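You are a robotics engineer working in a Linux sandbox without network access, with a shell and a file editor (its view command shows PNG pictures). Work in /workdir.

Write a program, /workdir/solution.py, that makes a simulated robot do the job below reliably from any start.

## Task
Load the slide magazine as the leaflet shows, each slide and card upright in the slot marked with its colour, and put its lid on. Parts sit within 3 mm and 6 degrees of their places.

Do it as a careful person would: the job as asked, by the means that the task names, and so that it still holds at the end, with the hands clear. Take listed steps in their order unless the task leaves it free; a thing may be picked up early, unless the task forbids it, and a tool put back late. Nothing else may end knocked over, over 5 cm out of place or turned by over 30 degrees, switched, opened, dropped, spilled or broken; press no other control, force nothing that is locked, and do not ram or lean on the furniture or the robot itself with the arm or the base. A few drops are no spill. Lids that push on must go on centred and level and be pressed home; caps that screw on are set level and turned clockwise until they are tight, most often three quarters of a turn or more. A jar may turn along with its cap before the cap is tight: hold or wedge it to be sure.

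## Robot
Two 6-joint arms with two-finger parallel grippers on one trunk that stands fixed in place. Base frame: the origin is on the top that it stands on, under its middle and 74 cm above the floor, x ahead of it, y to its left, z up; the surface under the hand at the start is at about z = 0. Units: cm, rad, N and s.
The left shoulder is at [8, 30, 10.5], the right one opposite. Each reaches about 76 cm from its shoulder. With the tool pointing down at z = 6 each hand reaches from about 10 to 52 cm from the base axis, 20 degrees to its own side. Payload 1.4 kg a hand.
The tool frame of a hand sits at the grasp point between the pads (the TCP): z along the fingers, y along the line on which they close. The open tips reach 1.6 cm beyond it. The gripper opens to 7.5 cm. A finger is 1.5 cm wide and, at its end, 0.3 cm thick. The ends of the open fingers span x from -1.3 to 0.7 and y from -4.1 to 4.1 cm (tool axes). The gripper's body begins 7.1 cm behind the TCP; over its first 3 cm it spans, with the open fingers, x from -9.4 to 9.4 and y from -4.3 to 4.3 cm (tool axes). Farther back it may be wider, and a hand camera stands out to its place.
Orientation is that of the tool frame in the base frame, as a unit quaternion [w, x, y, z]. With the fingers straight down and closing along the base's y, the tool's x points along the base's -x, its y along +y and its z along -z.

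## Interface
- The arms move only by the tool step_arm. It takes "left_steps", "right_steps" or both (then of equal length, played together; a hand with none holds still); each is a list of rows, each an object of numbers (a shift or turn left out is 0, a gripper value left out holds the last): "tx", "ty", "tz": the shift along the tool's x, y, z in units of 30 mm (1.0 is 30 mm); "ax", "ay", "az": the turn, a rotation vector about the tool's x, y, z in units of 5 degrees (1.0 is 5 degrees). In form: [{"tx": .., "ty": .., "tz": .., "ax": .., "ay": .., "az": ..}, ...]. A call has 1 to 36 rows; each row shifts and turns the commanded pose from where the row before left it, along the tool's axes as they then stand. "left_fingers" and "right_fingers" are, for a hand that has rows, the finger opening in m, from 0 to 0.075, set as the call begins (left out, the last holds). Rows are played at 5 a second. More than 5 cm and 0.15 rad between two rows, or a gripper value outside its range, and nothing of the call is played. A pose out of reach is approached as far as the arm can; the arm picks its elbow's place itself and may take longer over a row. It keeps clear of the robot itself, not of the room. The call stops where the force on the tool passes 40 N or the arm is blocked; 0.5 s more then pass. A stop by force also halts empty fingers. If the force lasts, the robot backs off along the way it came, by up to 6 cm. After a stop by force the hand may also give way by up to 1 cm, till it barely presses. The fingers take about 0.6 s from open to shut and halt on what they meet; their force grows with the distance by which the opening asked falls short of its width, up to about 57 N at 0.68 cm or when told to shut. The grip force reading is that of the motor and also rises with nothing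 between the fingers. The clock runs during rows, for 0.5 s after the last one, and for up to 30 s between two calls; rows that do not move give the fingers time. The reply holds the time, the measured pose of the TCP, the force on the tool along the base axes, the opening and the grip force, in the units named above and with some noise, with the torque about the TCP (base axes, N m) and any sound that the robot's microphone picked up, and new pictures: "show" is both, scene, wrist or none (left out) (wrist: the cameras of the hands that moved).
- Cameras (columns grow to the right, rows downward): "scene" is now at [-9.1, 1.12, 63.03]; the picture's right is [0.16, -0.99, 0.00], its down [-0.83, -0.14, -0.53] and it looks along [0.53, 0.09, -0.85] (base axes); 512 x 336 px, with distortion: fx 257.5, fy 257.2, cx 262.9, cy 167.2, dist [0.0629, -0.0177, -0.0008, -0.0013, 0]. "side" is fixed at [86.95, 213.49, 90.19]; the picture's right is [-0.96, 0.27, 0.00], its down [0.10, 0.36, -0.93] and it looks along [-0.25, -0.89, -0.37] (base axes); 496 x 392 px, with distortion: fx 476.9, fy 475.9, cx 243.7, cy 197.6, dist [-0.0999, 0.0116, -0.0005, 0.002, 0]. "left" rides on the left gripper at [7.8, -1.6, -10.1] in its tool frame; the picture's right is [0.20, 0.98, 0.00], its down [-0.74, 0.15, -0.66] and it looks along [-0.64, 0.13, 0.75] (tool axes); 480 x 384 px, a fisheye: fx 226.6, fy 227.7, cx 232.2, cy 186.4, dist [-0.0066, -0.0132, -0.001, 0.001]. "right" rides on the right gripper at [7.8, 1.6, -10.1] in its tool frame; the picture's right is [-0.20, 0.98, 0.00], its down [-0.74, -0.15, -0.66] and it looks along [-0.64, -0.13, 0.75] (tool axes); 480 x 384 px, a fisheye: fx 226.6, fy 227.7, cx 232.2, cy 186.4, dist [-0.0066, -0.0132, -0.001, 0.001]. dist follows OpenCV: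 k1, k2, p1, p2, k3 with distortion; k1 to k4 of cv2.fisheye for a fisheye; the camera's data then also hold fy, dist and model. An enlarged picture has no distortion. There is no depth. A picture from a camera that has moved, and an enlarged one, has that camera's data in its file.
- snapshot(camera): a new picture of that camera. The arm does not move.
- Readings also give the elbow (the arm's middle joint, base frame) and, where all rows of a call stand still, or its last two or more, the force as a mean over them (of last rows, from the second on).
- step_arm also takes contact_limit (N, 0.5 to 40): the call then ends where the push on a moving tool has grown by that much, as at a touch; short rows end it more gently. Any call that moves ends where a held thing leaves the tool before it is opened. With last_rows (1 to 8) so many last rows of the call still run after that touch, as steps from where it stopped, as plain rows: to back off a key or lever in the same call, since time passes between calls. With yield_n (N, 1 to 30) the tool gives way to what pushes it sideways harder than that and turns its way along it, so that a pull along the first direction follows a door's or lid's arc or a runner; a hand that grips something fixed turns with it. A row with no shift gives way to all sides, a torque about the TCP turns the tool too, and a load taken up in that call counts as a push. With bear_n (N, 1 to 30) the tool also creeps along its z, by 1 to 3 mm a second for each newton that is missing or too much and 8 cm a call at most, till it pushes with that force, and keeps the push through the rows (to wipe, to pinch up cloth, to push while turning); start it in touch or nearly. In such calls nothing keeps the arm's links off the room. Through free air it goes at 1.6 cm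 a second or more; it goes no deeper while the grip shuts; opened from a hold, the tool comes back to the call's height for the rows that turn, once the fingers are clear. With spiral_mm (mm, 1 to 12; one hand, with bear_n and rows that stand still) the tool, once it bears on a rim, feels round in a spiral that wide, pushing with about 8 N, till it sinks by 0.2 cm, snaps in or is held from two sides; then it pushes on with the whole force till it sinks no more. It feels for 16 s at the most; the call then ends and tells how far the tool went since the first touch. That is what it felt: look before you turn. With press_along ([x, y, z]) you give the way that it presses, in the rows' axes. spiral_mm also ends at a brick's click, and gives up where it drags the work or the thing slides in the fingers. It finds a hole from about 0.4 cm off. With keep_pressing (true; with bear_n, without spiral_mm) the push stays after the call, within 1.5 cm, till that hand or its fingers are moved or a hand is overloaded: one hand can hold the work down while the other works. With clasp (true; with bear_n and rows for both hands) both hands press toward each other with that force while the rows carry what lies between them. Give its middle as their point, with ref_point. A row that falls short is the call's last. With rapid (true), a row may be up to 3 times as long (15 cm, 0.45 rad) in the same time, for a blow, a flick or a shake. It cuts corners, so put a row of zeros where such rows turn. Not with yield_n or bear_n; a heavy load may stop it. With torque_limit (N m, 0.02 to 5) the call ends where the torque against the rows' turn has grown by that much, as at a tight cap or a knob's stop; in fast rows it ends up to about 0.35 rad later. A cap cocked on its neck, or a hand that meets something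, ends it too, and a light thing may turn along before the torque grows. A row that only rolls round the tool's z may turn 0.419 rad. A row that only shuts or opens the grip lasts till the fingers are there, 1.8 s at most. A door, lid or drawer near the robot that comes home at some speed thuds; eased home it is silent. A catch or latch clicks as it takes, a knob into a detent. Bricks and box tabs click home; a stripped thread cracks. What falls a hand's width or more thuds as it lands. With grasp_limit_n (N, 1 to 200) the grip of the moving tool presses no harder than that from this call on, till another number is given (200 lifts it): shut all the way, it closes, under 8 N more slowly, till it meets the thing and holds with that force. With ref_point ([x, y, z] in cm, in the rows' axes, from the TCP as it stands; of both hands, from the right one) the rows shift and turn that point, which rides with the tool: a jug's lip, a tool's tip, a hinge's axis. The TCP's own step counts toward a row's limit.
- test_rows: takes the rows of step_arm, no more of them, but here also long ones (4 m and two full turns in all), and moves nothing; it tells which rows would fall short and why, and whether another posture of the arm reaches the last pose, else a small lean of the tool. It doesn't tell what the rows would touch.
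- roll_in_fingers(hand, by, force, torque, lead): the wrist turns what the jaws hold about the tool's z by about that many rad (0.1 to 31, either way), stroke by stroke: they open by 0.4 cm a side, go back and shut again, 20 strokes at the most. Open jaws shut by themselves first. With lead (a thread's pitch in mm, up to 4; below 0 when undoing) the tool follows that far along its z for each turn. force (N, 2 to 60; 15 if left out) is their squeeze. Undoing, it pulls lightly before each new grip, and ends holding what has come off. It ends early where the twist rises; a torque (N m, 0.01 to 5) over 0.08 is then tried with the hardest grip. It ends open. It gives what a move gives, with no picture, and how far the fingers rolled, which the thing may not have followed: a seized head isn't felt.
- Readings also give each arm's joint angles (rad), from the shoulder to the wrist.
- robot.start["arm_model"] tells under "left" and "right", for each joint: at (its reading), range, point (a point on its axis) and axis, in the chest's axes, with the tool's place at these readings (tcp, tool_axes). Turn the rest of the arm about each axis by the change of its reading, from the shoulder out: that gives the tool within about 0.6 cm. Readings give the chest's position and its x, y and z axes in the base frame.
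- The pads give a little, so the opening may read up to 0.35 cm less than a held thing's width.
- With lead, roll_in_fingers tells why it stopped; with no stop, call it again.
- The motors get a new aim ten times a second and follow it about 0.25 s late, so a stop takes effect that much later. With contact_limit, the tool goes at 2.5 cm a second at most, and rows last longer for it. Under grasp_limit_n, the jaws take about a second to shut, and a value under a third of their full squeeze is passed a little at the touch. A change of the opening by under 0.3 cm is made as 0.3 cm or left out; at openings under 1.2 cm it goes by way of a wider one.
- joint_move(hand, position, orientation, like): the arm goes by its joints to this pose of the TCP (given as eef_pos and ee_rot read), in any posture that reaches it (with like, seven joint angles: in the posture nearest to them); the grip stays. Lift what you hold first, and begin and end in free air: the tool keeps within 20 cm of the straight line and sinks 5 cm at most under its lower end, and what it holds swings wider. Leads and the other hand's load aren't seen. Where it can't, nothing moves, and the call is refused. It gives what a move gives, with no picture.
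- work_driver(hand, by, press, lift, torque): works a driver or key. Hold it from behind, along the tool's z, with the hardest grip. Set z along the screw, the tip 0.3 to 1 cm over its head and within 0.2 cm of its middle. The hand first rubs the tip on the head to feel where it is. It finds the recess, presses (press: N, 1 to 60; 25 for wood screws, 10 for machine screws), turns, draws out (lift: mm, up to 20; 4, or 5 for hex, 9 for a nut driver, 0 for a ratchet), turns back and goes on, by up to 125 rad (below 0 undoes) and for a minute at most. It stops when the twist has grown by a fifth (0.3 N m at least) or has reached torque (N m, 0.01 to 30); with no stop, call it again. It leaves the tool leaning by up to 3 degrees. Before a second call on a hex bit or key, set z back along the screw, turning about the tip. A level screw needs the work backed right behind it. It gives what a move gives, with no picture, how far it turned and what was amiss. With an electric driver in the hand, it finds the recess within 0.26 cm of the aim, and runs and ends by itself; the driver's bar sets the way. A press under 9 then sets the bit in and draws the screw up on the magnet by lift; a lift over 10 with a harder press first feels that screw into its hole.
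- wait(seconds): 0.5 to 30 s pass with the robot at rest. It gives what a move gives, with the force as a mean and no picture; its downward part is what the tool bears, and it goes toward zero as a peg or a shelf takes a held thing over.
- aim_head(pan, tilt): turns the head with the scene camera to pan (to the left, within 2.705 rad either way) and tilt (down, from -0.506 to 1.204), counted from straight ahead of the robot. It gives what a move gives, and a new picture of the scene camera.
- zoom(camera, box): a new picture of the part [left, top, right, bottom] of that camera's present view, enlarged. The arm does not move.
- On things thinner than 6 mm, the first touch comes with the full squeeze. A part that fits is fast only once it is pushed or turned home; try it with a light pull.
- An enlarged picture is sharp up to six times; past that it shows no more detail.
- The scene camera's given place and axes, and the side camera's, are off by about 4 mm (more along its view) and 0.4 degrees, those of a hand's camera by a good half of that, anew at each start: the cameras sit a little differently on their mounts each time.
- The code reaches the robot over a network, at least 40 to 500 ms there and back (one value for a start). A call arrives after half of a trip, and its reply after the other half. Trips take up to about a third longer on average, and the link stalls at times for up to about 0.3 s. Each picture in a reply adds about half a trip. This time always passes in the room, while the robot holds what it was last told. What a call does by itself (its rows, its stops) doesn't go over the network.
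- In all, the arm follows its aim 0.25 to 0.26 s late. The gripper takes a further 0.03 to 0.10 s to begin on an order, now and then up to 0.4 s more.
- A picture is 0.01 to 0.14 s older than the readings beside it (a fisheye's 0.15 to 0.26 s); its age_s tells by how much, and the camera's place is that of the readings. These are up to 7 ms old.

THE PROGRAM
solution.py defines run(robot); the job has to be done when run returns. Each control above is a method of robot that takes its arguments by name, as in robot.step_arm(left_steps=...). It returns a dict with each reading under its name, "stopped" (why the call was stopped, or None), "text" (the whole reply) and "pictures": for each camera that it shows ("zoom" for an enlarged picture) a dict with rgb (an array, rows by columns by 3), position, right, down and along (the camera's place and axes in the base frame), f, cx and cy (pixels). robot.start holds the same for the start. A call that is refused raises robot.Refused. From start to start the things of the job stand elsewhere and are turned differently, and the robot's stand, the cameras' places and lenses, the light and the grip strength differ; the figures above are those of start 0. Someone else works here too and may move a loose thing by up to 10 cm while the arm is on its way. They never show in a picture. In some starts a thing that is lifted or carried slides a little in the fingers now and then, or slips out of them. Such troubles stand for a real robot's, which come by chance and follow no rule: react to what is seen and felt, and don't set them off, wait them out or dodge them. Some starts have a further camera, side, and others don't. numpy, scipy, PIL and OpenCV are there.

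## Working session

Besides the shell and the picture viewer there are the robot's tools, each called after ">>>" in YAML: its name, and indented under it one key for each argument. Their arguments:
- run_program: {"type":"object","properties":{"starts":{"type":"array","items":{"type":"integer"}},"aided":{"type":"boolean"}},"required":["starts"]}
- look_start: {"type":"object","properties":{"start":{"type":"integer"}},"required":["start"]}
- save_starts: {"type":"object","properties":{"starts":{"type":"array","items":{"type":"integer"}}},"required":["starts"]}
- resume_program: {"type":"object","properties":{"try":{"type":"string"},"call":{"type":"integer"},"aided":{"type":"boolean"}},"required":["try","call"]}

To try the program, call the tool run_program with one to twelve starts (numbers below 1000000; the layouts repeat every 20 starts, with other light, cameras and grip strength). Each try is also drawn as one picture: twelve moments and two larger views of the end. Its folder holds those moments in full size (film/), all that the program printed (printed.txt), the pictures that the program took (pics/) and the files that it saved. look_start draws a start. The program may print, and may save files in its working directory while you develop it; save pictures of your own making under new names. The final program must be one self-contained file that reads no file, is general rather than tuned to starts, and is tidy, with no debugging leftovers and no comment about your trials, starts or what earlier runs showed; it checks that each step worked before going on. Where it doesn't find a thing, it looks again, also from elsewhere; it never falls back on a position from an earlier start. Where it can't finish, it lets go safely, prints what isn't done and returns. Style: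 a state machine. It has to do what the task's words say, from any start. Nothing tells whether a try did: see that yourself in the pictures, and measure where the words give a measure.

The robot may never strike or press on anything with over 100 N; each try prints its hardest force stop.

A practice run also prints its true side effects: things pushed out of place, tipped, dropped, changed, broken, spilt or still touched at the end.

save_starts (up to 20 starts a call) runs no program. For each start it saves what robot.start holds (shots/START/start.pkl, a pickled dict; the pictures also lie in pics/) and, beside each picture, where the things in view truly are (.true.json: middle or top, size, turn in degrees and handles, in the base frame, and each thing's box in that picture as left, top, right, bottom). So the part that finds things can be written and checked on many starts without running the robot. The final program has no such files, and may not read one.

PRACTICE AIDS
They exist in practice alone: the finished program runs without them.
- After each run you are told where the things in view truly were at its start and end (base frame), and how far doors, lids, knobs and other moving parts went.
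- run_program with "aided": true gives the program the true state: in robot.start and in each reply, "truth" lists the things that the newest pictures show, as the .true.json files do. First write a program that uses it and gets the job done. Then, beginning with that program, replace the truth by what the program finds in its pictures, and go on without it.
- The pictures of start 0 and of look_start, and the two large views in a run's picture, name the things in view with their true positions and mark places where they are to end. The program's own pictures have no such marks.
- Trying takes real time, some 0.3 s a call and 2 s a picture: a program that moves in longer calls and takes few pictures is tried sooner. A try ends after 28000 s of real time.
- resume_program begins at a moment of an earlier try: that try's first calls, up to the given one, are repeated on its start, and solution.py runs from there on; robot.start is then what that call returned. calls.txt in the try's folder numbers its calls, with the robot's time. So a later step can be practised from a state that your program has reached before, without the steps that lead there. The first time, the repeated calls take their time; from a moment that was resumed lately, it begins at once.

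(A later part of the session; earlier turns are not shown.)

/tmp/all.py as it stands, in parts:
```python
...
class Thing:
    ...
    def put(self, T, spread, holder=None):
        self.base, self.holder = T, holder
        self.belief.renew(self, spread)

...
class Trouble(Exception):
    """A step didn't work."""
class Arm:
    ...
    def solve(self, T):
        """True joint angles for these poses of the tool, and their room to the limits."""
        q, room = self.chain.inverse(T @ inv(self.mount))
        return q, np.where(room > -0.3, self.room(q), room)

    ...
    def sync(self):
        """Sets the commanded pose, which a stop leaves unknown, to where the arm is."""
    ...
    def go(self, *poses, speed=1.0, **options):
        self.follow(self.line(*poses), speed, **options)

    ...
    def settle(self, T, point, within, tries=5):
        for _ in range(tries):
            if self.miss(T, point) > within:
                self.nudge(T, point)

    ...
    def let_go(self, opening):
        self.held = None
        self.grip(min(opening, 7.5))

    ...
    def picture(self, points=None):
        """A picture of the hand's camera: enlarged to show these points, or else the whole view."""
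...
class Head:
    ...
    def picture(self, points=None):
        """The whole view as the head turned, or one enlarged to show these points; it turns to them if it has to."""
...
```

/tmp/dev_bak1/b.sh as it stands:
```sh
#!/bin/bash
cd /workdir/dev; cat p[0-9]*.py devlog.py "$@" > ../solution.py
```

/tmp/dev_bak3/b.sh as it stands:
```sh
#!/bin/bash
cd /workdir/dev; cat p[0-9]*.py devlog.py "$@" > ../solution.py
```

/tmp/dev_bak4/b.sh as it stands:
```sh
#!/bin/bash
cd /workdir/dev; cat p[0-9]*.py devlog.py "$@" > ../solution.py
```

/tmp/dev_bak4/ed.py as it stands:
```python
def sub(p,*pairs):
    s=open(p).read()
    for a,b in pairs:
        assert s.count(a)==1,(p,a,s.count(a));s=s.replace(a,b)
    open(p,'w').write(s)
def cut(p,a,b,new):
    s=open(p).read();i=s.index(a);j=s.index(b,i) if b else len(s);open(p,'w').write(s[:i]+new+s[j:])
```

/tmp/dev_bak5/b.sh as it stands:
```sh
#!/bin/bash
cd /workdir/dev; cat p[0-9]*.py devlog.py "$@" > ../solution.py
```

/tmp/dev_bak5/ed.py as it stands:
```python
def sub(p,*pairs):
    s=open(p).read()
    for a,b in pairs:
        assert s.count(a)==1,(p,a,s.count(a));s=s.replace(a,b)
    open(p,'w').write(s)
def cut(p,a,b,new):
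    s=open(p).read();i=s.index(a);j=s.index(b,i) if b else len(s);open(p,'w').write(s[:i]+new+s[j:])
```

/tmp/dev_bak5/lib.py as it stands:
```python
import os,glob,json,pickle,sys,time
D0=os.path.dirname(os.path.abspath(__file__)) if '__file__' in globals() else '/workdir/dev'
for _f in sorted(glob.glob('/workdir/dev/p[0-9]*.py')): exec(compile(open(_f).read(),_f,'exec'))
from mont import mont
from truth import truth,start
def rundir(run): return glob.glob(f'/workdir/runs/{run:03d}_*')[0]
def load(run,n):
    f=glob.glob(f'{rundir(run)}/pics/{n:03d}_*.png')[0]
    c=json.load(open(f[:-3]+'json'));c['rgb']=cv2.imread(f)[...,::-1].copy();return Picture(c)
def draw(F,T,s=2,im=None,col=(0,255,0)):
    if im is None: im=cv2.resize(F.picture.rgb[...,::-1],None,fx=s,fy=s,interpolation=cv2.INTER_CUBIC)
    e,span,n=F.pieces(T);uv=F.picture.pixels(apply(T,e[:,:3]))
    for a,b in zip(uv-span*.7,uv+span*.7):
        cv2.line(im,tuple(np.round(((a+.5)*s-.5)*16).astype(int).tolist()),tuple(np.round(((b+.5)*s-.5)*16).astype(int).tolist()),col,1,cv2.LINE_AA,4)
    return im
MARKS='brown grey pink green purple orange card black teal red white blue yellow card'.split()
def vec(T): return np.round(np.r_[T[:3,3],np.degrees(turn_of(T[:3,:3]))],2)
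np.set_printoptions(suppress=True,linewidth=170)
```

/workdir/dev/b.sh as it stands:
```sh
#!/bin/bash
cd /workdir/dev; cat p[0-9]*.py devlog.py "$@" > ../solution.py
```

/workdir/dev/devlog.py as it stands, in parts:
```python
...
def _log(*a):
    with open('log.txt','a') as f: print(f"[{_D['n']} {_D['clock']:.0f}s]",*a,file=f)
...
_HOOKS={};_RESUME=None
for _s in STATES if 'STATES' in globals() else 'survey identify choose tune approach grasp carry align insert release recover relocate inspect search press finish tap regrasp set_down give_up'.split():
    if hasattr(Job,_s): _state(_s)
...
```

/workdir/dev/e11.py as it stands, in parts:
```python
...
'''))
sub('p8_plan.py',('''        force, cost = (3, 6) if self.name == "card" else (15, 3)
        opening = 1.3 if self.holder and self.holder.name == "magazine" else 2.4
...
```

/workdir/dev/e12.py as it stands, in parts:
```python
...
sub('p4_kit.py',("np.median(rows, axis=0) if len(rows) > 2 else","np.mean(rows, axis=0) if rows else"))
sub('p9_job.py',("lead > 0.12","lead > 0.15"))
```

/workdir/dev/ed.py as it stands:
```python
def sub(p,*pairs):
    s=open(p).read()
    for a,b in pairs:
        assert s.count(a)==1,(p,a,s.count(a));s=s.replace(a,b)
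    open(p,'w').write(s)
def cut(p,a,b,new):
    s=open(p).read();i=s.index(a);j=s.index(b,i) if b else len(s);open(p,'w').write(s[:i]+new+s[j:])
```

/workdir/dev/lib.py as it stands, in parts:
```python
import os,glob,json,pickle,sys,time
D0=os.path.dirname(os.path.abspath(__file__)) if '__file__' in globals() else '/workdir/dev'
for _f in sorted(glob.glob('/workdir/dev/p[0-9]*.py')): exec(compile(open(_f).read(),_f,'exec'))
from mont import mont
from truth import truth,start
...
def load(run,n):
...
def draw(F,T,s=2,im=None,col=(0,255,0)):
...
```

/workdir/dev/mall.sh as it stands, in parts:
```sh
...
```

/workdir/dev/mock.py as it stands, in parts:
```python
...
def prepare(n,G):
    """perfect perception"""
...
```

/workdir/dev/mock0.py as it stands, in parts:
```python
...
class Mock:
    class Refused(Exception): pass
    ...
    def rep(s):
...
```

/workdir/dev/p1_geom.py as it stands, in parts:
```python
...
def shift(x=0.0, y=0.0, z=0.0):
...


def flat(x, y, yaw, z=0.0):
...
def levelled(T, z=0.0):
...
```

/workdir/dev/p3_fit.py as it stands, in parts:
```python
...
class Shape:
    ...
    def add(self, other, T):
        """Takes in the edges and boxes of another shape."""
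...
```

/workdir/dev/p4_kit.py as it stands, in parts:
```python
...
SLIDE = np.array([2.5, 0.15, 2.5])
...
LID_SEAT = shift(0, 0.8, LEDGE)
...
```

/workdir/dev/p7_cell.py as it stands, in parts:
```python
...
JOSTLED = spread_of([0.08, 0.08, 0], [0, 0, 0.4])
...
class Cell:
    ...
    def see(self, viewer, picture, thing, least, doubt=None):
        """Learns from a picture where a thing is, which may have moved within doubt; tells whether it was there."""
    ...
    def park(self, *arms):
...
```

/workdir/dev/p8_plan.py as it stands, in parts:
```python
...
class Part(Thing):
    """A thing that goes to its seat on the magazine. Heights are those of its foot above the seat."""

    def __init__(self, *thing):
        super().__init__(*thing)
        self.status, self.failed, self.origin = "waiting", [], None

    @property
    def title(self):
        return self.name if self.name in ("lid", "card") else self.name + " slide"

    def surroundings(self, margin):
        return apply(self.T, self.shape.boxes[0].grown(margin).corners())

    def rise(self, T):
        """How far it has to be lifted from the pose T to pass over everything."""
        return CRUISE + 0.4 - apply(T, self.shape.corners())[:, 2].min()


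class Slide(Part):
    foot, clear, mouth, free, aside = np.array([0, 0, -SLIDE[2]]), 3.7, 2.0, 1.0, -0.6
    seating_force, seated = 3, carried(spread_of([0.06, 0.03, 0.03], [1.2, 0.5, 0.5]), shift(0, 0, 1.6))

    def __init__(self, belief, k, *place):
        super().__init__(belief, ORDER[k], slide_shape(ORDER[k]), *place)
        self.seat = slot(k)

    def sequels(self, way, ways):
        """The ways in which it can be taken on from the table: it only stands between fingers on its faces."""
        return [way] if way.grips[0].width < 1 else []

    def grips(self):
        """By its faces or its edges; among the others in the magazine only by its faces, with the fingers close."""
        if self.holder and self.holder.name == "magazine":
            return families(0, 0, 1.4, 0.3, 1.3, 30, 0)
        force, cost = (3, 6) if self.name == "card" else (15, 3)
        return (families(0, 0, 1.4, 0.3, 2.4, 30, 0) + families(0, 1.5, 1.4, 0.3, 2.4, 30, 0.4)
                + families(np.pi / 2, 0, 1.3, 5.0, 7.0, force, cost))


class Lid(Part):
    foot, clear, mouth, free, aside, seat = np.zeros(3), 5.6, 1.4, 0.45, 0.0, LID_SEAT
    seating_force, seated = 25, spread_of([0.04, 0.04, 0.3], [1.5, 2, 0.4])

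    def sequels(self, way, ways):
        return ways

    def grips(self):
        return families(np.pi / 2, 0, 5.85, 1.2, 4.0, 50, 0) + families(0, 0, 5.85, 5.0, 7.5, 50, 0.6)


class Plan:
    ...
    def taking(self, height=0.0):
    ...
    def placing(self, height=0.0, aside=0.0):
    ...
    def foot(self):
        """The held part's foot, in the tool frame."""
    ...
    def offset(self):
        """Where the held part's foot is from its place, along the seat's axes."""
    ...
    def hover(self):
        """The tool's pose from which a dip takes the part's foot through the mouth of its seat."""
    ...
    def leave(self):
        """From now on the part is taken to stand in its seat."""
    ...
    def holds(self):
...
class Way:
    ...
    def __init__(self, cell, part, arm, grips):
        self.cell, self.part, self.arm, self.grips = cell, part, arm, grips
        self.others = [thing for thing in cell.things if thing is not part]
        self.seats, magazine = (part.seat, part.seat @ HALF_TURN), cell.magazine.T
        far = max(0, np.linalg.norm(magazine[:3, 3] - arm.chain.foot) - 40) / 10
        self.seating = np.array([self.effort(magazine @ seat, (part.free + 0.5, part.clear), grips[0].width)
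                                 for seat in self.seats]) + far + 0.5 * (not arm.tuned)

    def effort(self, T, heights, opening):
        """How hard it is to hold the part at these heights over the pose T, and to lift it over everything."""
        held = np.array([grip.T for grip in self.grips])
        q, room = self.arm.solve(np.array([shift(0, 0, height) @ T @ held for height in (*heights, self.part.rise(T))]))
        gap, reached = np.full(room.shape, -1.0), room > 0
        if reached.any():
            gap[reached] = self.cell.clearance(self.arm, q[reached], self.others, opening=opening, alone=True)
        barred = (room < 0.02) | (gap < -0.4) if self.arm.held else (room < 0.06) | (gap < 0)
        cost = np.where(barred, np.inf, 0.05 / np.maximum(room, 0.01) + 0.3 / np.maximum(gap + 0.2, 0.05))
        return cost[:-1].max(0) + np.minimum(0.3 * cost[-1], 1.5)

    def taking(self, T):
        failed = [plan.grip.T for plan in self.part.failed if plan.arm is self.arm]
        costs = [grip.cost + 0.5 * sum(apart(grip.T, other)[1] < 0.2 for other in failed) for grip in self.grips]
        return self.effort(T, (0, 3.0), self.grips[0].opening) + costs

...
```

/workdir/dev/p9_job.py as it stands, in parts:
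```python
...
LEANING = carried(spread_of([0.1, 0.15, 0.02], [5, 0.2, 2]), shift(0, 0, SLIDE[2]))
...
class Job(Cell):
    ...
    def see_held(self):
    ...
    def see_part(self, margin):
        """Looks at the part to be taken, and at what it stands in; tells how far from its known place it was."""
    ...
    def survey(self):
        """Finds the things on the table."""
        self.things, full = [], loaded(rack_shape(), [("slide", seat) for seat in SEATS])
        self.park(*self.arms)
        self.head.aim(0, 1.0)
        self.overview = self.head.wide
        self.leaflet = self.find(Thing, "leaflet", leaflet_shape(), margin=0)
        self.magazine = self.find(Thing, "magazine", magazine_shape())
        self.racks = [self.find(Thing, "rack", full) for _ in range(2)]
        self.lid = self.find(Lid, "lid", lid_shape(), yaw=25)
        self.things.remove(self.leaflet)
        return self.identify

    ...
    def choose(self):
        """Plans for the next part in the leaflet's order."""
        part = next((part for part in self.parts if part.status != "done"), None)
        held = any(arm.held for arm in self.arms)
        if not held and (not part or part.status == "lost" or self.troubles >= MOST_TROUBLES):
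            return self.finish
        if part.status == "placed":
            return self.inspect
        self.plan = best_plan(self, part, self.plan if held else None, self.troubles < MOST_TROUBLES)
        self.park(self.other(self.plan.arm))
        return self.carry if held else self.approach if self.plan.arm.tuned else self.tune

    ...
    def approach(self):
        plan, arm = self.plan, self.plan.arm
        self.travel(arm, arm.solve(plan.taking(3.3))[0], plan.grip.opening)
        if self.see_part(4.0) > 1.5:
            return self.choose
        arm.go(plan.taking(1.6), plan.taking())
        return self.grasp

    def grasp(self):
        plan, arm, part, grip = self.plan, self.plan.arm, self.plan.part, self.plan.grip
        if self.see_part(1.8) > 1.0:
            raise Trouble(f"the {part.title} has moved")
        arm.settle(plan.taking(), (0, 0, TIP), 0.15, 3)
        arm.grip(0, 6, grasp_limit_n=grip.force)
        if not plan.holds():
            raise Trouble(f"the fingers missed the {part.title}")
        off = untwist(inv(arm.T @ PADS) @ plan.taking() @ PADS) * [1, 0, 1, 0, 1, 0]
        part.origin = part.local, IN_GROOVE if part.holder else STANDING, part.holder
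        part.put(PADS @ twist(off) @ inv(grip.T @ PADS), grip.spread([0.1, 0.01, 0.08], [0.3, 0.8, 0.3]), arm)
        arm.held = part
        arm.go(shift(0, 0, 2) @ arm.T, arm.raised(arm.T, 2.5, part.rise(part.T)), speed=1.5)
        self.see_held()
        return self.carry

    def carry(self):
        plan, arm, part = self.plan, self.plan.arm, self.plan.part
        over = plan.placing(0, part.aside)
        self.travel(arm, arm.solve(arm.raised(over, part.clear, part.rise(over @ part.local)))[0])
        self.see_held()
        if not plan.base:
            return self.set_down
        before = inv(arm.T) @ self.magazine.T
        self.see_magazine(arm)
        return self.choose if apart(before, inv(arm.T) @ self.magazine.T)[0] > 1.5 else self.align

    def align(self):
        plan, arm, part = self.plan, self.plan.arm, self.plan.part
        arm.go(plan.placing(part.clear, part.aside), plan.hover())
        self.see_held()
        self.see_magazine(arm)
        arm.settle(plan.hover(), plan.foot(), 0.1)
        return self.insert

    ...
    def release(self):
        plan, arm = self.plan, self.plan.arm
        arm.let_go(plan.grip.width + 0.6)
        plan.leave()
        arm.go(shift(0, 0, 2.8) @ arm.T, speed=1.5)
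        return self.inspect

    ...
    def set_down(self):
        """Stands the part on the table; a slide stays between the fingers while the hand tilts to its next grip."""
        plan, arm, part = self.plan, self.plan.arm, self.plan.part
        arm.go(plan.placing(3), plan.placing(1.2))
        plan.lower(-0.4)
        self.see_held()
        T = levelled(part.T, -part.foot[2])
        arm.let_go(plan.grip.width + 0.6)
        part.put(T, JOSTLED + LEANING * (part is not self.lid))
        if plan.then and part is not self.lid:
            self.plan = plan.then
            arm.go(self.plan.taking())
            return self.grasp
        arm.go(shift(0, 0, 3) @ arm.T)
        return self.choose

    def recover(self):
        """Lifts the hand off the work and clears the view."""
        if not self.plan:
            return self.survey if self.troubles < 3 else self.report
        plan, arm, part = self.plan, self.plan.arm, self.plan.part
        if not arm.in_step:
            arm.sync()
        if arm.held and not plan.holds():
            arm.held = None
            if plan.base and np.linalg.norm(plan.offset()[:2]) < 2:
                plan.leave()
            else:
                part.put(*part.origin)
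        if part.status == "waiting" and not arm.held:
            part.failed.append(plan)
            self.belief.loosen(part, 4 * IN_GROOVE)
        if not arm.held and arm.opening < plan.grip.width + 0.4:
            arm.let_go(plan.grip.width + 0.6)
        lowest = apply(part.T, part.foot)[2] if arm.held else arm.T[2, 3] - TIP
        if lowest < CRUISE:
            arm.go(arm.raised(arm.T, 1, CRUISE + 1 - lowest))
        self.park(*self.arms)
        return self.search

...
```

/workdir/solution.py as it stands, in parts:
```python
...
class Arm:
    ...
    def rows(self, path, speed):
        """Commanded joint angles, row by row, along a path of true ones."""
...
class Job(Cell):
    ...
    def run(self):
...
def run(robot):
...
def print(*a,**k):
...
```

```bash
cd /workdir/dev; cat mock0.py; python3 - <<'E'
from ed import *
sub('p8_plan.py',
("""    \"\"\"A thing that goes to its seat on the magazine. Heights are those of its foot above the seat.\"\"\"
""","""    \"\"\"A thing that goes to its seat on the magazine.

    Heights are those of its foot above the seat: at clear it moves freely, at mouth it enters, and at free it is let
    go. It comes down by way of the heights and side steps in descent, which keep it off the slides that are in.
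    \"\"\"
"""),
("""    foot, clear, mouth, free, aside = np.array([0, 0, -SLIDE[2]]), 3.7, 2.0, 1.0, -0.6
""","""    foot, clear, mouth, free, descent = np.array([0, 0, -SLIDE[2]]), 3.7, 2.0, 1.0, ((4.3, -1.4), (3.7, -0.6))
"""),
("""        if self.holder and self.holder.name == "magazine":""","""        if isinstance(self.holder, Thing) and self.holder.name == "magazine":"""),
("""    foot, clear, mouth, free, aside, seat = np.zeros(3), 5.6, 1.4, 0.45, 0.0, LID_SEAT""",
 """    foot, clear, mouth, free, descent, seat = np.zeros(3), 5.6, 1.4, 0.45, ((5.6, 0.0),), LID_SEAT"""),
("""        self.seating = np.array([self.effort(magazine @ seat, (part.free + 0.5, part.clear), grips[0].width)
                                 for seat in self.seats]) + far + 0.5 * (not arm.tuned)
""","""        places = [magazine @ shift(0, aside, height) for height, aside in ((part.free + 0.5, 0), part.descent[0])]
        self.seating = np.array([self.effort(places @ seat, grips[0].width) for seat in self.seats])
        self.seating += far + 0.5 * (not arm.tuned)
"""),
("""    def effort(self, T, heights, opening):
        \"\"\"How hard it is to hold the part at these heights over the pose T, and to lift it over everything.\"\"\"
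        held = np.array([grip.T for grip in self.grips])
        q, room = self.arm.solve(np.array([shift(0, 0, height) @ T @ held for height in (*heights, self.part.rise(T))]))
""","""    def effort(self, poses, opening):
        \"\"\"How hard it is to hold the part at these poses, and to lift it from the last one over everything.\"\"\"
        held, top = np.array([grip.T for grip in self.grips]), shift(0, 0, self.part.rise(poses[-1])) @ poses[-1]
        q, room = self.arm.solve(np.array([T @ held for T in (*poses, top)]))
"""),
("self.effort(T, (0, 3.0), self.grips[0].opening)","self.effort((T, shift(0, 0, 3) @ T), self.grips[0].opening)"))
sub('p9_job.py',
("""    def grasp(self):
        plan, arm, part, grip = self.plan, self.plan.arm, self.plan.part, self.plan.grip
        if self.see_part(1.8) > 1.0:
            raise Trouble(f"the {part.title} has moved")
        arm.settle(""","""    def grasp(self):
        plan, arm, part, grip = self.plan, self.plan.arm, self.plan.part, self.plan.grip
        arm.settle("""),
("""        arm.go(plan.taking(1.6), plan.taking())
        return self.grasp
""","""        arm.go(plan.taking(1.6), plan.taking())
        if self.see_part(1.8) > 1.0:
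            raise Trouble(f"the {plan.part.title} has moved")
        return self.grasp
"""),
("""        over = plan.placing(0, part.aside)
""","""        over = plan.placing(0, part.descent[0][1] if plan.base else 0)
"""),
("""        arm.go(plan.placing(part.clear, part.aside), plan.hover())
        self.see_held()
""","""        arm.go(*[plan.placing(*place) for place in part.descent], plan.hover())
        if plan.offset()[2] > part.mouth + 2:
            raise Trouble(f"the {part.title} has landed on the slides")
        self.see_held()
"""),
("""        \"\"\"Stands the part on the table; a slide stays between the fingers while the hand tilts to its next grip.\"\"\"
""","""        \"\"\"Stands the part on the table.\"\"\"
"""),
("""            self.plan = plan.then
            arm.go(self.plan.taking())
            return self.grasp
        arm.go(shift(0, 0, 3) @ arm.T)
        return self.choose
""","""            self.plan = plan.then
            return self.tilt
        arm.go(shift(0, 0, 3) @ arm.T)
        return self.choose

    def tilt(self):
        \"\"\"Tilts the hand to its next grip, while the slide stands between the fingers.\"\"\"
        arm, part = self.plan.arm, self.plan.part
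        arm.go(self.plan.taking())
        self.see(arm, arm.picture(part.surroundings(1.8)), part, 0.5)
        return self.grasp
"""),
("""        if not arm.in_step:
            arm.sync()
        if arm.held and not plan.holds():""","""        arm.sync()
        if arm.held and not plan.holds():"""),
("""        if part.status == "waiting" and not arm.held:
""","""        if part is not self.lid and not part.holder:
            part.status = "lost"
        if part.status == "waiting" and not arm.held:
"""),
("""        self.park(*self.arms)
        return self.search
""","""        self.park(*self.arms)
        return self.report if part.status == "lost" else self.search
"""),
("""(not part or part.status == "lost" or self.troubles""","""(not part or self.troubles"""))
sub('devlog.py',("tap regrasp set_down","tap tilt set_down"))
E
./b.sh; ./mall.sh 0 1 2 3 4 5 6 7 8 9 10 11 12 13 14 15 16 17 18
```

```text
import sys
from lib import *
class Mock:
    class Refused(Exception): pass
    def __init__(s,n):
        s.start=start(n);s.C={h:Chain(s.start,h) for h in('left','right')};s.q={h:np.array(s.start[h+'_joint angles'])[JOINTS] for h in s.C};s.o={h:7.5 for h in s.C};s.t=truth(n)
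    def rep(s):
        r=dict(stopped=None,truth=s.t)
        for h in s.C: r.update({h+'_joint angles':np.insert(s.q[h],2,0),h+'_eef_pos':s.C[h].forward(s.q[h])[:3,3],h+'_opening':s.o[h],h+'_gripper_force':0,h+'_ft_force':[0,0,0],h+'_wrist_torque':[0,0,0]})
        return r
    def joint_move(s,**k): return s.rep()
    wait=joint_move
    def step_arm(s,**k):
        for h,C in s.C.items():
            T=C.forward(s.q[h])
            for r in k.get(h+'_steps',[]):
                v=np.array(list(r.values()))*ROW_UNITS;assert np.linalg.norm(v[:3])<5 and np.linalg.norm(v[3:])<.15;T=T@twist(v)
            s.q[h],room=C.inverse(T);assert room>0
        return s.rep()
    def aim_head(s,**k): return s.snapshot('scene')
    def snapshot(s,camera): return dict(s.rep(),pictures={camera:s.start['pictures'][camera]})
    def zoom(s,camera,box):
        p=dict(s.start['pictures'][camera])
        if camera in s.C:
            T=s.C[camera].forward(s.q[camera])@s.C[camera].camera;p.update(position=T[:3,3],right=T[:3,0],down=T[:3,1],along=T[:3,2])
        return dict(pictures=dict(zoom=p),truth=s.t)
if __name__=='__main__':
    exec(open('../solution.py').read());Belief.learn=lambda *a:None;run(Mock(int(sys.argv[1])))
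1: 0 stops; l l l l l l l l l l l l l l l The magazine is loaded and its lid is on. 
0: 0 stops; l l l l l l l l l l l l l l l The magazine is loaded and its lid is on. 
2: 0 stops; l(bro 2.8) l l l l l l l(bla 4.0) l l l l l l l The magazine is loaded and its lid is on. 
3: 0 stops; l l l l l l l l l l l l l l l The magazine is loaded and its lid is on. 
4: 0 stops; r r r r r r r r r r r r r r r The magazine is loaded and its lid is on. 
5: 0 stops; r r r r r r r r r r r r r r r The magazine is loaded and its lid is on. 
6: 0 stops; l l l l l l(ora 3.2) l l l l l l l l l The magazine is loaded and its lid is on. 
7: 0 stops; r r r r r r r r r r r r r r r The magazine is loaded and its lid is on. 
8: 0 stops; l l l l l l l l l l l l l l l The magazine is loaded and its lid is on. 
9: 0 stops; r r r r rE(pur 4.6) r r r r r r r r r r The magazine is loaded and its lid is on. 
10: 0 stops; l lE(gre 4.2) l(pin 3.0) l l l l l l lE(red 4.6) l l l l l The magazine is loaded and its lid is on. 
11: 0 stops; l l l l l l l l l l l l l l l The magazine is loaded and its lid is on. 
12: 0 stops; l l l l l l l l l l l l l l l The magazine is loaded and its lid is on. 
13: 0 stops; r r r r r l l l r l r r r r r The magazine is loaded and its lid is on. 
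14: 0 stops; l l l l l l l l l l l l l l r(lid 4.9) The magazine is loaded and its lid is on. 
15: 0 stops; l l l l l l l l l l l l l l l The magazine is loaded and its lid is on. 
16: 0 stops; l l(gre 4.0) l(pin 3.3) l l l l l l lE(red 4.3) l l l l l The magazine is loaded and its lid is on. 
18: 0 stops; l l l l l l l l l l l l l l l The magazine is loaded and its lid is on. 
17: 5 stops; r r r r r r r rE(bla 4.2) r(tea 3.1) r r r rE(yel 5.6) r r(lid 5.1) l(lid 2.5) The magazine is loaded and its lid is on. 
```

```bash
cd /workdir/dev; cat > fuzz.py <<'E'
import sys,os,collections,traceback,io,contextlib
from lib import *
import reach,mock
from mock0 import Mock
src=''.join(open(f).read() for f in sorted(glob.glob('/workdir/dev/p[0-9]*.py')))
def one(n,seed,p):
    G={'__name__':'sol'};exec(compile(src,'solution.py','exec'),G);mock.prepare(n,G);R=np.random.default_rng(seed);seenstates=collections.Counter()
    def see(self,viewer,picture,thing,least,doubt=None):
        if R.random()<2*p and doubt is not None and thing.name!='magazine' and thing.holder is self.magazine:
            self.belief.mean[self.belief.rows[thing]]+=[[0,0,.6,0,0,0],[0,.8,0,0,0,0]][R.integers(2)]
        elif thing.holder is self.magazine and thing.status=='placed': self.belief.mean[self.belief.rows[thing]]=0
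        return R.random()>p
    G['Cell'].see=see
    def seek(self,name,shape,avoid,**k):
        if R.random()<.2: raise G['Trouble']('not in sight')
        return next(t for t in self.things if not t.holder and t not in avoid).T
    G['Cell'].seek=seek
    lower=G['Plan'].lower
    def low(s,goal):
        if s.base and R.random()<(.8 if s.tries else 6*p): return
        lower(s,goal)
    G['Plan'].lower=low
    class M(Mock):
        def step_arm(s,**k):
            if R.random()<p/8: raise s.Refused('no')
            for h in s.C:
                if h+'_fingers' in k: s.o[h]=k[h+'_fingers']*100 or (job.plan.grip.width-.07)*(R.random()>p)
                if h+'_steps' in k and s.o[h]<.3 and R.random()<p/6: s.o[h]=0
            r=super().step_arm(**k)
            if R.random()<p/5: r['stopped']='force'
            return r
        def zoom(s,**k):
            if R.random()<p/5: raise s.Refused('no')
            return super().zoom(**k)
    for name in 'choose tune approach grasp carry align insert press release inspect tap set_down tilt recover search finish report'.split():
        def w(f,name):
            def g(s): seenstates[name]+=1;return f(s)
            return g
        setattr(G['Job'],name,w(getattr(G['Job'],name),name))
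    job=G['Job'](M(n));o=io.StringIO()
    try:
        with contextlib.redirect_stdout(o): job.run()
    except Exception: return 'CRASH '+traceback.format_exc()[-700:]+o.getvalue()[-300:]
    L=o.getvalue().strip().split('\n');rep=collections.Counter(L[:-1]).most_common(1)
    return f"{job.troubles} troubles, held={[bool(a.held) for a in job.arms]} tap={seenstates['tap']} {rep if rep and rep[0][1]>5 else ''} {L[-2][9:50] if L[-1][0]=='N' else ''} | {L[-1][:30]}"
if __name__=='__main__':
    for seed in range(int(sys.argv[1]),int(sys.argv[2])):
        n=[17,13,2,10,14,0,9,17,4,16][seed%10];p=[.01,.03,.06][seed%3]
        print(seed,n,p,one(n,seed,p),flush=True)
E
export OMP_NUM_THREADS=1; (timeout 550 python3 fuzz.py 0 20 > /tmp/fz1 2>&1 &) ; timeout 550 python3 fuzz.py 20 40 > /tmp/fz2 2>&1; sleep 5; cat /tmp/fz1 /tmp/fz2 | cut -c1-260
```

```text
0 17 0.01 5 troubles, held=[False, False] tap=0   | The magazine is loaded and its
1 13 0.03 20 troubles, held=[False, False] tap=0 [("Trouble: the red slide can't be brought to its place", 14)] the red slide can't be brought to its pla | Not in place: red slide, white
2 2 0.06 20 troubles, held=[False, False] tap=0  the teal slide has left the fingers | Not in place: teal slide, red 
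3 10 0.01 CRASH h contextlib.redirect_stdout(o): job.run()
                                        ~~~~~~~^^
  File "solution.py", line 1519, in run
    state = state()
  File "/workdir/dev/fuzz.py", line 37, in g
    def g(s): seenstates[name]+=1;return f(s)
                                         ~^^^
  File "solution.py", line 1626, in approach
    if self.see_part(4.0) > 1.5:
       ~~~~~~~~~~~~~^^^^^
  File "solution.py", line 1546, in see_part
    self.belief.loosen(base, JOSTLED)
    ~~~~~~~~~~~~~~~~~~^^^^^^^^^^^^^^^
  File "solution.py", line 786, in loosen
    self.cov[np.ix_(self.rows[key], self.rows[key])] += spread
                    ~~~~~~~~~^^^^^
KeyError: <sol.Arm object at 0x7f48fdb19400>
Trouble: the brown slide isn't where it was
Trouble: no
Trouble: the left arm was stopped: force

4 14 0.03 20 troubles, held=[False, False] tap=0 [("Trouble: the pink slide can't be brought to its place", 18)] the pink slide can't be brought to its pl | Not in place: pink slide, gree
5 0 0.06 21 troubles, held=[False, False] tap=1 [("Trouble: the magazine isn't where it was", 6)] the left arm was stopped: force | Not in place: black slide, tea
6 9 0.01 4 troubles, held=[False, False] tap=1   | The magazine is loaded and its
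7 17 0.03 CRASH h contextlib.redirect_stdout(o): job.run()
                                        ~~~~~~~^^
  File "solution.py", line 1519, in run
    state = state()
  File "/workdir/dev/fuzz.py", line 37, in g
    def g(s): seenstates[name]+=1;return f(s)
                                         ~^^^
  File "solution.py", line 1626, in approach
    if self.see_part(4.0) > 1.5:
       ~~~~~~~~~~~~~^^^^^
  File "solution.py", line 1546, in see_part
    self.belief.loosen(base, JOSTLED)
    ~~~~~~~~~~~~~~~~~~^^^^^^^^^^^^^^^
  File "solution.py", line 786, in loosen
    self.cov[np.ix_(self.rows[key], self.rows[key])] += spread
                    ~~~~~~~~~^^^^^
KeyError: <sol.Arm object at 0x7f48fd8e8cd0>
Trouble: no
Trouble: the brown slide isn't where it was
Trouble: the pink slide doesn't go in
Trouble: the magazine isn't where it was
Trouble: no

8 4 0.06 20 troubles, held=[False, False] tap=0 [("Trouble: the magazine isn't where it was", 6)] the card doesn't go in | Not in place: card, lid
9 16 0.01 2 troubles, held=[False, False] tap=0   | The magazine is loaded and its
10 17 0.03 7 troubles, held=[False, False] tap=1   | The magazine is loaded and its
11 13 0.06 CRASH h contextlib.redirect_stdout(o): job.run()
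                                        ~~~~~~~^^
  File "solution.py", line 1519, in run
    state = state()
  File "/workdir/dev/fuzz.py", line 37, in g
    def g(s): seenstates[name]+=1;return f(s)
                                         ~^^^
  File "solution.py", line 1626, in approach
    if self.see_part(4.0) > 1.5:
       ~~~~~~~~~~~~~^^^^^
  File "solution.py", line 1546, in see_part
    self.belief.loosen(base, JOSTLED)
    ~~~~~~~~~~~~~~~~~~^^^^^^^^^^^^^^^
  File "solution.py", line 786, in loosen
    self.cov[np.ix_(self.rows[key], self.rows[key])] += spread
                    ~~~~~~~~~^^^^^
KeyError: <sol.Arm object at 0x7f48fd841d30>
Trouble: the magazine isn't where it was
Trouble: the right arm was stopped: force
Trouble: not in sight
Trouble: the magazine isn't where it was
Trouble: the left arm was stopped: force
Trouble: the left arm was stopped: force

12 2 0.01 2 troubles, held=[False, False] tap=0   | The magazine is loaded and its
13 10 0.03 18 troubles, held=[False, False] tap=0 [('Trouble: the left arm was stopped: force', 7)]  | The magazine is loaded and its
14 14 0.06 20 troubles, held=[False, False] tap=0 [("Trouble: the green slide can't be brought to its place", 10)] the green slide can't be brought to its p | Not in place: green slide, pur
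15 0 0.01 CRASH h contextlib.redirect_stdout(o): job.run()
                                        ~~~~~~~^^
  File "solution.py", line 1519, in run
    state = state()
  File "/workdir/dev/fuzz.py", line 37, in g
    def g(s): seenstates[name]+=1;return f(s)
                                         ~^^^
  File "solution.py", line 1626, in approach
    if self.see_part(4.0) > 1.5:
       ~~~~~~~~~~~~~^^^^^
  File "solution.py", line 1546, in see_part
    self.belief.loosen(base, JOSTLED)
    ~~~~~~~~~~~~~~~~~~^^^^^^^^^^^^^^^
  File "solution.py", line 786, in loosen
    self.cov[np.ix_(self.rows[key], self.rows[key])] += spread
                    ~~~~~~~~~^^^^^
KeyError: <sol.Arm object at 0x7f48fd7a3620>
Trouble: the magazine isn't where it was
Trouble: the purple slide isn't where it was
Trouble: the left arm was stopped: force

16 9 0.03 8 troubles, held=[False, False] tap=1   | The magazine is loaded and its
17 17 0.06 CRASH h contextlib.redirect_stdout(o): job.run()
                                        ~~~~~~~^^
  File "solution.py", line 1519, in run
    state = state()
  File "/workdir/dev/fuzz.py", line 37, in g
    def g(s): seenstates[name]+=1;return f(s)
                                         ~^^^
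  File "solution.py", line 1626, in approach
    if self.see_part(4.0) > 1.5:
       ~~~~~~~~~~~~~^^^^^
  File "solution.py", line 1546, in see_part
    self.belief.loosen(base, JOSTLED)
    ~~~~~~~~~~~~~~~~~~^^^^^^^^^^^^^^^
  File "solution.py", line 786, in loosen
    self.cov[np.ix_(self.rows[key], self.rows[key])] += spread
                    ~~~~~~~~~^^^^^
KeyError: <sol.Arm object at 0x7f48ffd29e50>
Trouble: the brown slide stands beside its seat
Trouble: the right arm was stopped: force
Trouble: the pink slide has left the fingers
Trouble: the pink slide stands beside its seat
Trouble: the right arm was stopped: force

18 4 0.01 5 troubles, held=[False, False] tap=0   | The magazine is loaded and its
19 16 0.03 CRASH h contextlib.redirect_stdout(o): job.run()
                                        ~~~~~~~^^
  File "solution.py", line 1519, in run
    state = state()
  File "/workdir/dev/fuzz.py", line 37, in g
    def g(s): seenstates[name]+=1;return f(s)
                                         ~^^^
  File "solution.py", line 1626, in approach
    if self.see_part(4.0) > 1.5:
       ~~~~~~~~~~~~~^^^^^
  File "solution.py", line 1546, in see_part
    self.belief.loosen(base, JOSTLED)
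    ~~~~~~~~~~~~~~~~~~^^^^^^^^^^^^^^^
  File "solution.py", line 786, in loosen
    self.cov[np.ix_(self.rows[key], self.rows[key])] += spread
                    ~~~~~~~~~^^^^^
KeyError: <sol.Arm object at 0x7f48fd7a0830>
re it was
Trouble: the fingers missed the orange slide
Trouble: the orange slide doesn't go in
Trouble: the magazine isn't where it was
Trouble: the left arm was stopped: force
Trouble: the left arm was stopped: force
Trouble: the magazine isn't where it was
Trouble: the left arm was stopped: force

20 17 0.06 20 troubles, held=[False, False] tap=0 [("Trouble: the magazine isn't where it was", 6)] the blue slide has left the fingers | Not in place: blue slide, yell
21 13 0.01 4 troubles, held=[False, False] tap=1   | The magazine is loaded and its
22 2 0.03 6 troubles, held=[False, False] tap=0   | The magazine is loaded and its
23 10 0.06 15 troubles, held=[False, False] tap=0 [("Trouble: the magazine isn't where it was", 6)]  | The magazine is loaded and its
24 14 0.01 2 troubles, held=[False, False] tap=0   | The magazine is loaded and its
25 0 0.03 6 troubles, held=[False, False] tap=0   | The magazine is loaded and its
26 9 0.06 20 troubles, held=[False, False] tap=1 [("Trouble: the purple slide can't be brought to its place", 7)] the purple slide can't be brought to its  | Not in place: purple slide, or
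27 17 0.01 2 troubles, held=[False, False] tap=0  the fingers missed the white slide | Not in place: white slide, blu
28 4 0.03 8 troubles, held=[False, False] tap=0   | The magazine is loaded and its
29 16 0.06 20 troubles, held=[False, False] tap=0 [("Trouble: the red slide can't be brought to its place", 9)] the red slide can't be brought to its pla | Not in place: red slide, white
30 17 0.01 1 troubles, held=[False, False] tap=0   | The magazine is loaded and its
31 13 0.03 21 troubles, held=[False, False] tap=0 [("Trouble: the blue slide can't be brought to its place", 10)] not in sight | Not in place: blue slide, yell
32 2 0.06 22 troubles, held=[False, False] tap=0  no | Not in place: white slide, blu
33 10 0.01 4 troubles, held=[False, False] tap=0   | The magazine is loaded and its
34 14 0.03 18 troubles, held=[False, False] tap=0   | The magazine is loaded and its
35 0 0.06 20 troubles, held=[False, False] tap=1  the left arm was stopped: force | Not in place: red slide, white
36 9 0.01 2 troubles, held=[False, False] tap=0   | The magazine is loaded and its
37 17 0.03 15 troubles, held=[False, False] tap=0   | The magazine is loaded and its
38 4 0.06 20 troubles, held=[False, False] tap=0 [('Trouble: no', 6)] the magazine isn't where it was | Not in place: teal slide, red 
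39 16 0.01 2 troubles, held=[False, False] tap=0   | The magazine is loaded and its
```

```bash
cd /workdir/dev; python3 - <<'E'
from ed import *
sub('p9_job.py',
("""        arm.let_go(plan.grip.width + 0.6)
        plan.leave()
        arm.go(shift(0, 0, 2.8)""","""        plan.leave()
        arm.let_go(plan.grip.width + 0.6)
        arm.go(shift(0, 0, 2.8)"""),
("""        T = levelled(part.T, -part.foot[2])
        arm.let_go(plan.grip.width + 0.6)
        part.put(T, JOSTLED + LEANING * (part is not self.lid))
""","""        part.put(levelled(part.T, -part.foot[2]), JOSTLED + LEANING * (part is not self.lid))
        arm.let_go(plan.grip.width + 0.6)
"""))
sub('fuzz.py',("[0,.8,0,0,0,0]]","[0,-.8*np.sign(thing.base[1,1]),0,0,0,0]]"),("traceback.format_exc()[-700:]+o.getvalue()[-300:]","traceback.format_exc()[-400:]"),
("{L[-2][9:50] if L[-1][0]=='N' else ''}","{[l[9:] for i,l in enumerate(L[:-1]) if l!=L[i-1]][-2:] if L[-1][0]=='N' else ''}"),("{rep if rep and rep[0][1]>5 else ''} ",""))
E
export OMP_NUM_THREADS=1; (timeout 560 python3 fuzz.py 0 26 > /tmp/fz1 2>&1 &) ; timeout 560 python3 fuzz.py 26 52 > /tmp/fz2 2>&1; sleep 5; cat /tmp/fz1 /tmp/fz2 | grep -v "is loaded" | cut -c1-220; cat /tmp/fz1 /tmp/fz2 | wc -l
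```

```text
2 2 0.06 21 troubles, held=[False, False] tap=0 ["the magazine isn't where it was", 'not in sight'] | Not in place: black slide, tea
5 0 0.06 21 troubles, held=[False, False] tap=1 ["the black slide isn't where it was", 'the left arm was stopped: force'] | Not in place: black slide, tea
8 4 0.06 20 troubles, held=[False, False] tap=0 ["the yellow slide doesn't go in", "the card doesn't go in"] | Not in place: card, lid
14 14 0.06 20 troubles, held=[False, False] tap=0 ['no', 'the white slide has left the fingers'] | Not in place: white slide, blu
17 17 0.06 20 troubles, held=[False, False] tap=1 ["the magazine isn't where it was", "the teal slide doesn't go in"] | Not in place: teal slide, red 
20 17 0.06 20 troubles, held=[False, False] tap=0 ["the blue slide isn't where it was", 'the blue slide has left the fingers'] | Not in place: blue slide, yell
26 9 0.06 20 troubles, held=[False, False] tap=1 ['the right arm was stopped: force', "the card doesn't go in"] | Not in place: card, black slid
27 17 0.01 2 troubles, held=[False, False] tap=0 ['the fingers missed the white slide'] | Not in place: white slide, blu
29 16 0.06 20 troubles, held=[False, False] tap=0 ['not in sight', "the yellow slide isn't where it was"] | Not in place: yellow slide, ca
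32 2 0.06 22 troubles, held=[False, False] tap=0 ['the white slide stands beside its seat', 'no'] | Not in place: white slide, blu
35 0 0.06 20 troubles, held=[False, False] tap=1 ['no', 'the left arm was stopped: force'] | Not in place: red slide, white
38 4 0.06 20 troubles, held=[False, False] tap=0 ['the fingers missed the teal slide', "the magazine isn't where it was"] | Not in place: teal slide, red 
44 14 0.06 21 troubles, held=[False, False] tap=0 ['the white slide has left the fingers', 'no'] | Not in place: card, lid
47 17 0.06 20 troubles, held=[False, False] tap=0 ["the teal slide doesn't go in", 'no'] | Not in place: teal slide, red 
50 17 0.06 20 troubles, held=[False, False] tap=0 ["the teal slide doesn't go in", 'the right arm was stopped: force'] | Not in place: red slide, white
52
```

```bash
cd /workdir/dev; ls ../runs/030_start2310/cp | tr '\n' ' '; cat > x5.py <<'E'
_RESUME='/workdir/runs/030_start2310/cp/334.pkl'
_done=set()
def _once(k):
    if k in _done: return False
    _done.add(k);_log('MOVED',k);return True
def _app(j):
    p=j.plan.part
    if p.name=='yellow' and _once('rack'): p.holder.base=p.holder.base@shift(-7.5,1,0)
    if p.name=='card' and _once('rack2'): p.holder.base=p.holder.base@shift(1.5,-3,0)
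    if p.name=='lid' and _once('lid'): p.base=p.base@flat(5,-5,0.2)
def _car(j):
    if j.plan.part.name=='yellow' and _once('mag'): j.magazine.base=j.magazine.base@shift(.5,2.5,0)
    if j.plan.part.name=='card' and _once('mag2'): j.magazine.base=j.magazine.base@shift(6,-5,0)
    if j.plan.part.name=='lid' and _once('mag3'): j.magazine.base=j.magazine.base@shift(-3,4,0)
_HOOKS.update(approach=_app,carry=_car)
E
./b.sh x5.py
```

```text
106.pkl 129.pkl 154.pkl 181.pkl 206.pkl 23.pkl 232.pkl 258.pkl 27.pkl 283.pkl 309.pkl 334.pkl 358.pkl 384.pkl 417.pkl 54.pkl 81.pkl 
```

>>> resume_program:
  try: "030_start2310"
  call: 334
  aided: true

```text
start 2310: the program ran to its end; ended at 893 s after 126 calls; force stops 0; side effects: none; picture: runs/031_start2310/film.png
truly, at the start (base frame, cm): slide magazine middle [30.7, 31.5, 1.9], turned -131.0 degrees; index card middle [11.3, -2.3, 3.8], turned -133.0 degrees; yellow slide middle [22.3, 9.3, 3.3], turned -133.0 degrees; blue slide middle [16.8, 3.5, 3.3], turned -133.0 degrees; white slide middle [24.3, 1.9, 4.5], turned -133.0 degrees; red slide middle [70.4, 37.1, 4.5], turned -122.0 degrees; teal slide middle [29.8, 7.7, 4.5], turned -133.0 degrees; black slide middle [27.8, 15.1, 3.3], turned -133.0 degrees; index card middle [62.7, 37.2, 3.8], turned -122.0 degrees; orange slide middle [67.0, 44.0, 3.3], turned -122.0 degrees; purple slide middle [18.8, -3.9, 4.5], turned -133.0 degrees; green slide middle [58.5, 30.5, 3.3], turned -122.0 degrees; pink slide middle [61.9, 23.6, 4.5], turned -122.0 degrees; grey slide middle [66.2, 30.3, 4.5], turned -122.0 degrees; brown slide middle [54.2, 23.7, 3.3], turned -122.0 degrees; magazine lid middle [32.4, -13.6, 3.6], turned -72.0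 degrees
truly, at the end (base frame, cm): slide magazine middle [30.8, 31.4, 1.9], turned -131.0 degrees; index card middle [31.6, 30.7, 4.6], turned 49.0 degrees; yellow slide middle [28.0, 33.8, 4.1], turned 49.0 degrees; blue slide middle [28.6, 33.3, 4.1], turned 49.0 degrees; white slide middle [29.2, 32.7, 4.1], turned 49.0 degrees; red slide middle [29.8, 32.2, 4.1], turned -131.0 degrees; teal slide middle [30.5, 31.7, 4.1], turned -131.0 degrees; black slide middle [31.0, 31.2, 4.1], turned -131.0 degrees; index card middle [27.4, 34.3, 4.6], turned -131.0 degrees; orange slide middle [32.3, 30.2, 4.1], turned -131.0 degrees; purple slide middle [32.8, 29.6, 4.1], turned 49.0 degrees; green slide middle [33.5, 29.1, 4.1], turned -131.0 degrees; pink slide middle [34.0, 28.6, 4.1], turned -131.0 degrees; grey slide middle [34.6, 28.0, 4.1], turned -131.0 degrees; brown slide middle [35.2, 27.5, 4.1], turned -131.0 degrees; magazine lid middle [31.3, 30.9, 6.2], turned 49.0 degrees
Trouble: the yellow slide isn't where it was
Trouble: the left arm finds no free way
Trouble: the lid isn't where it was
Trouble: the magazine isn't where it was
The magazine is loaded and its lid is on.
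```

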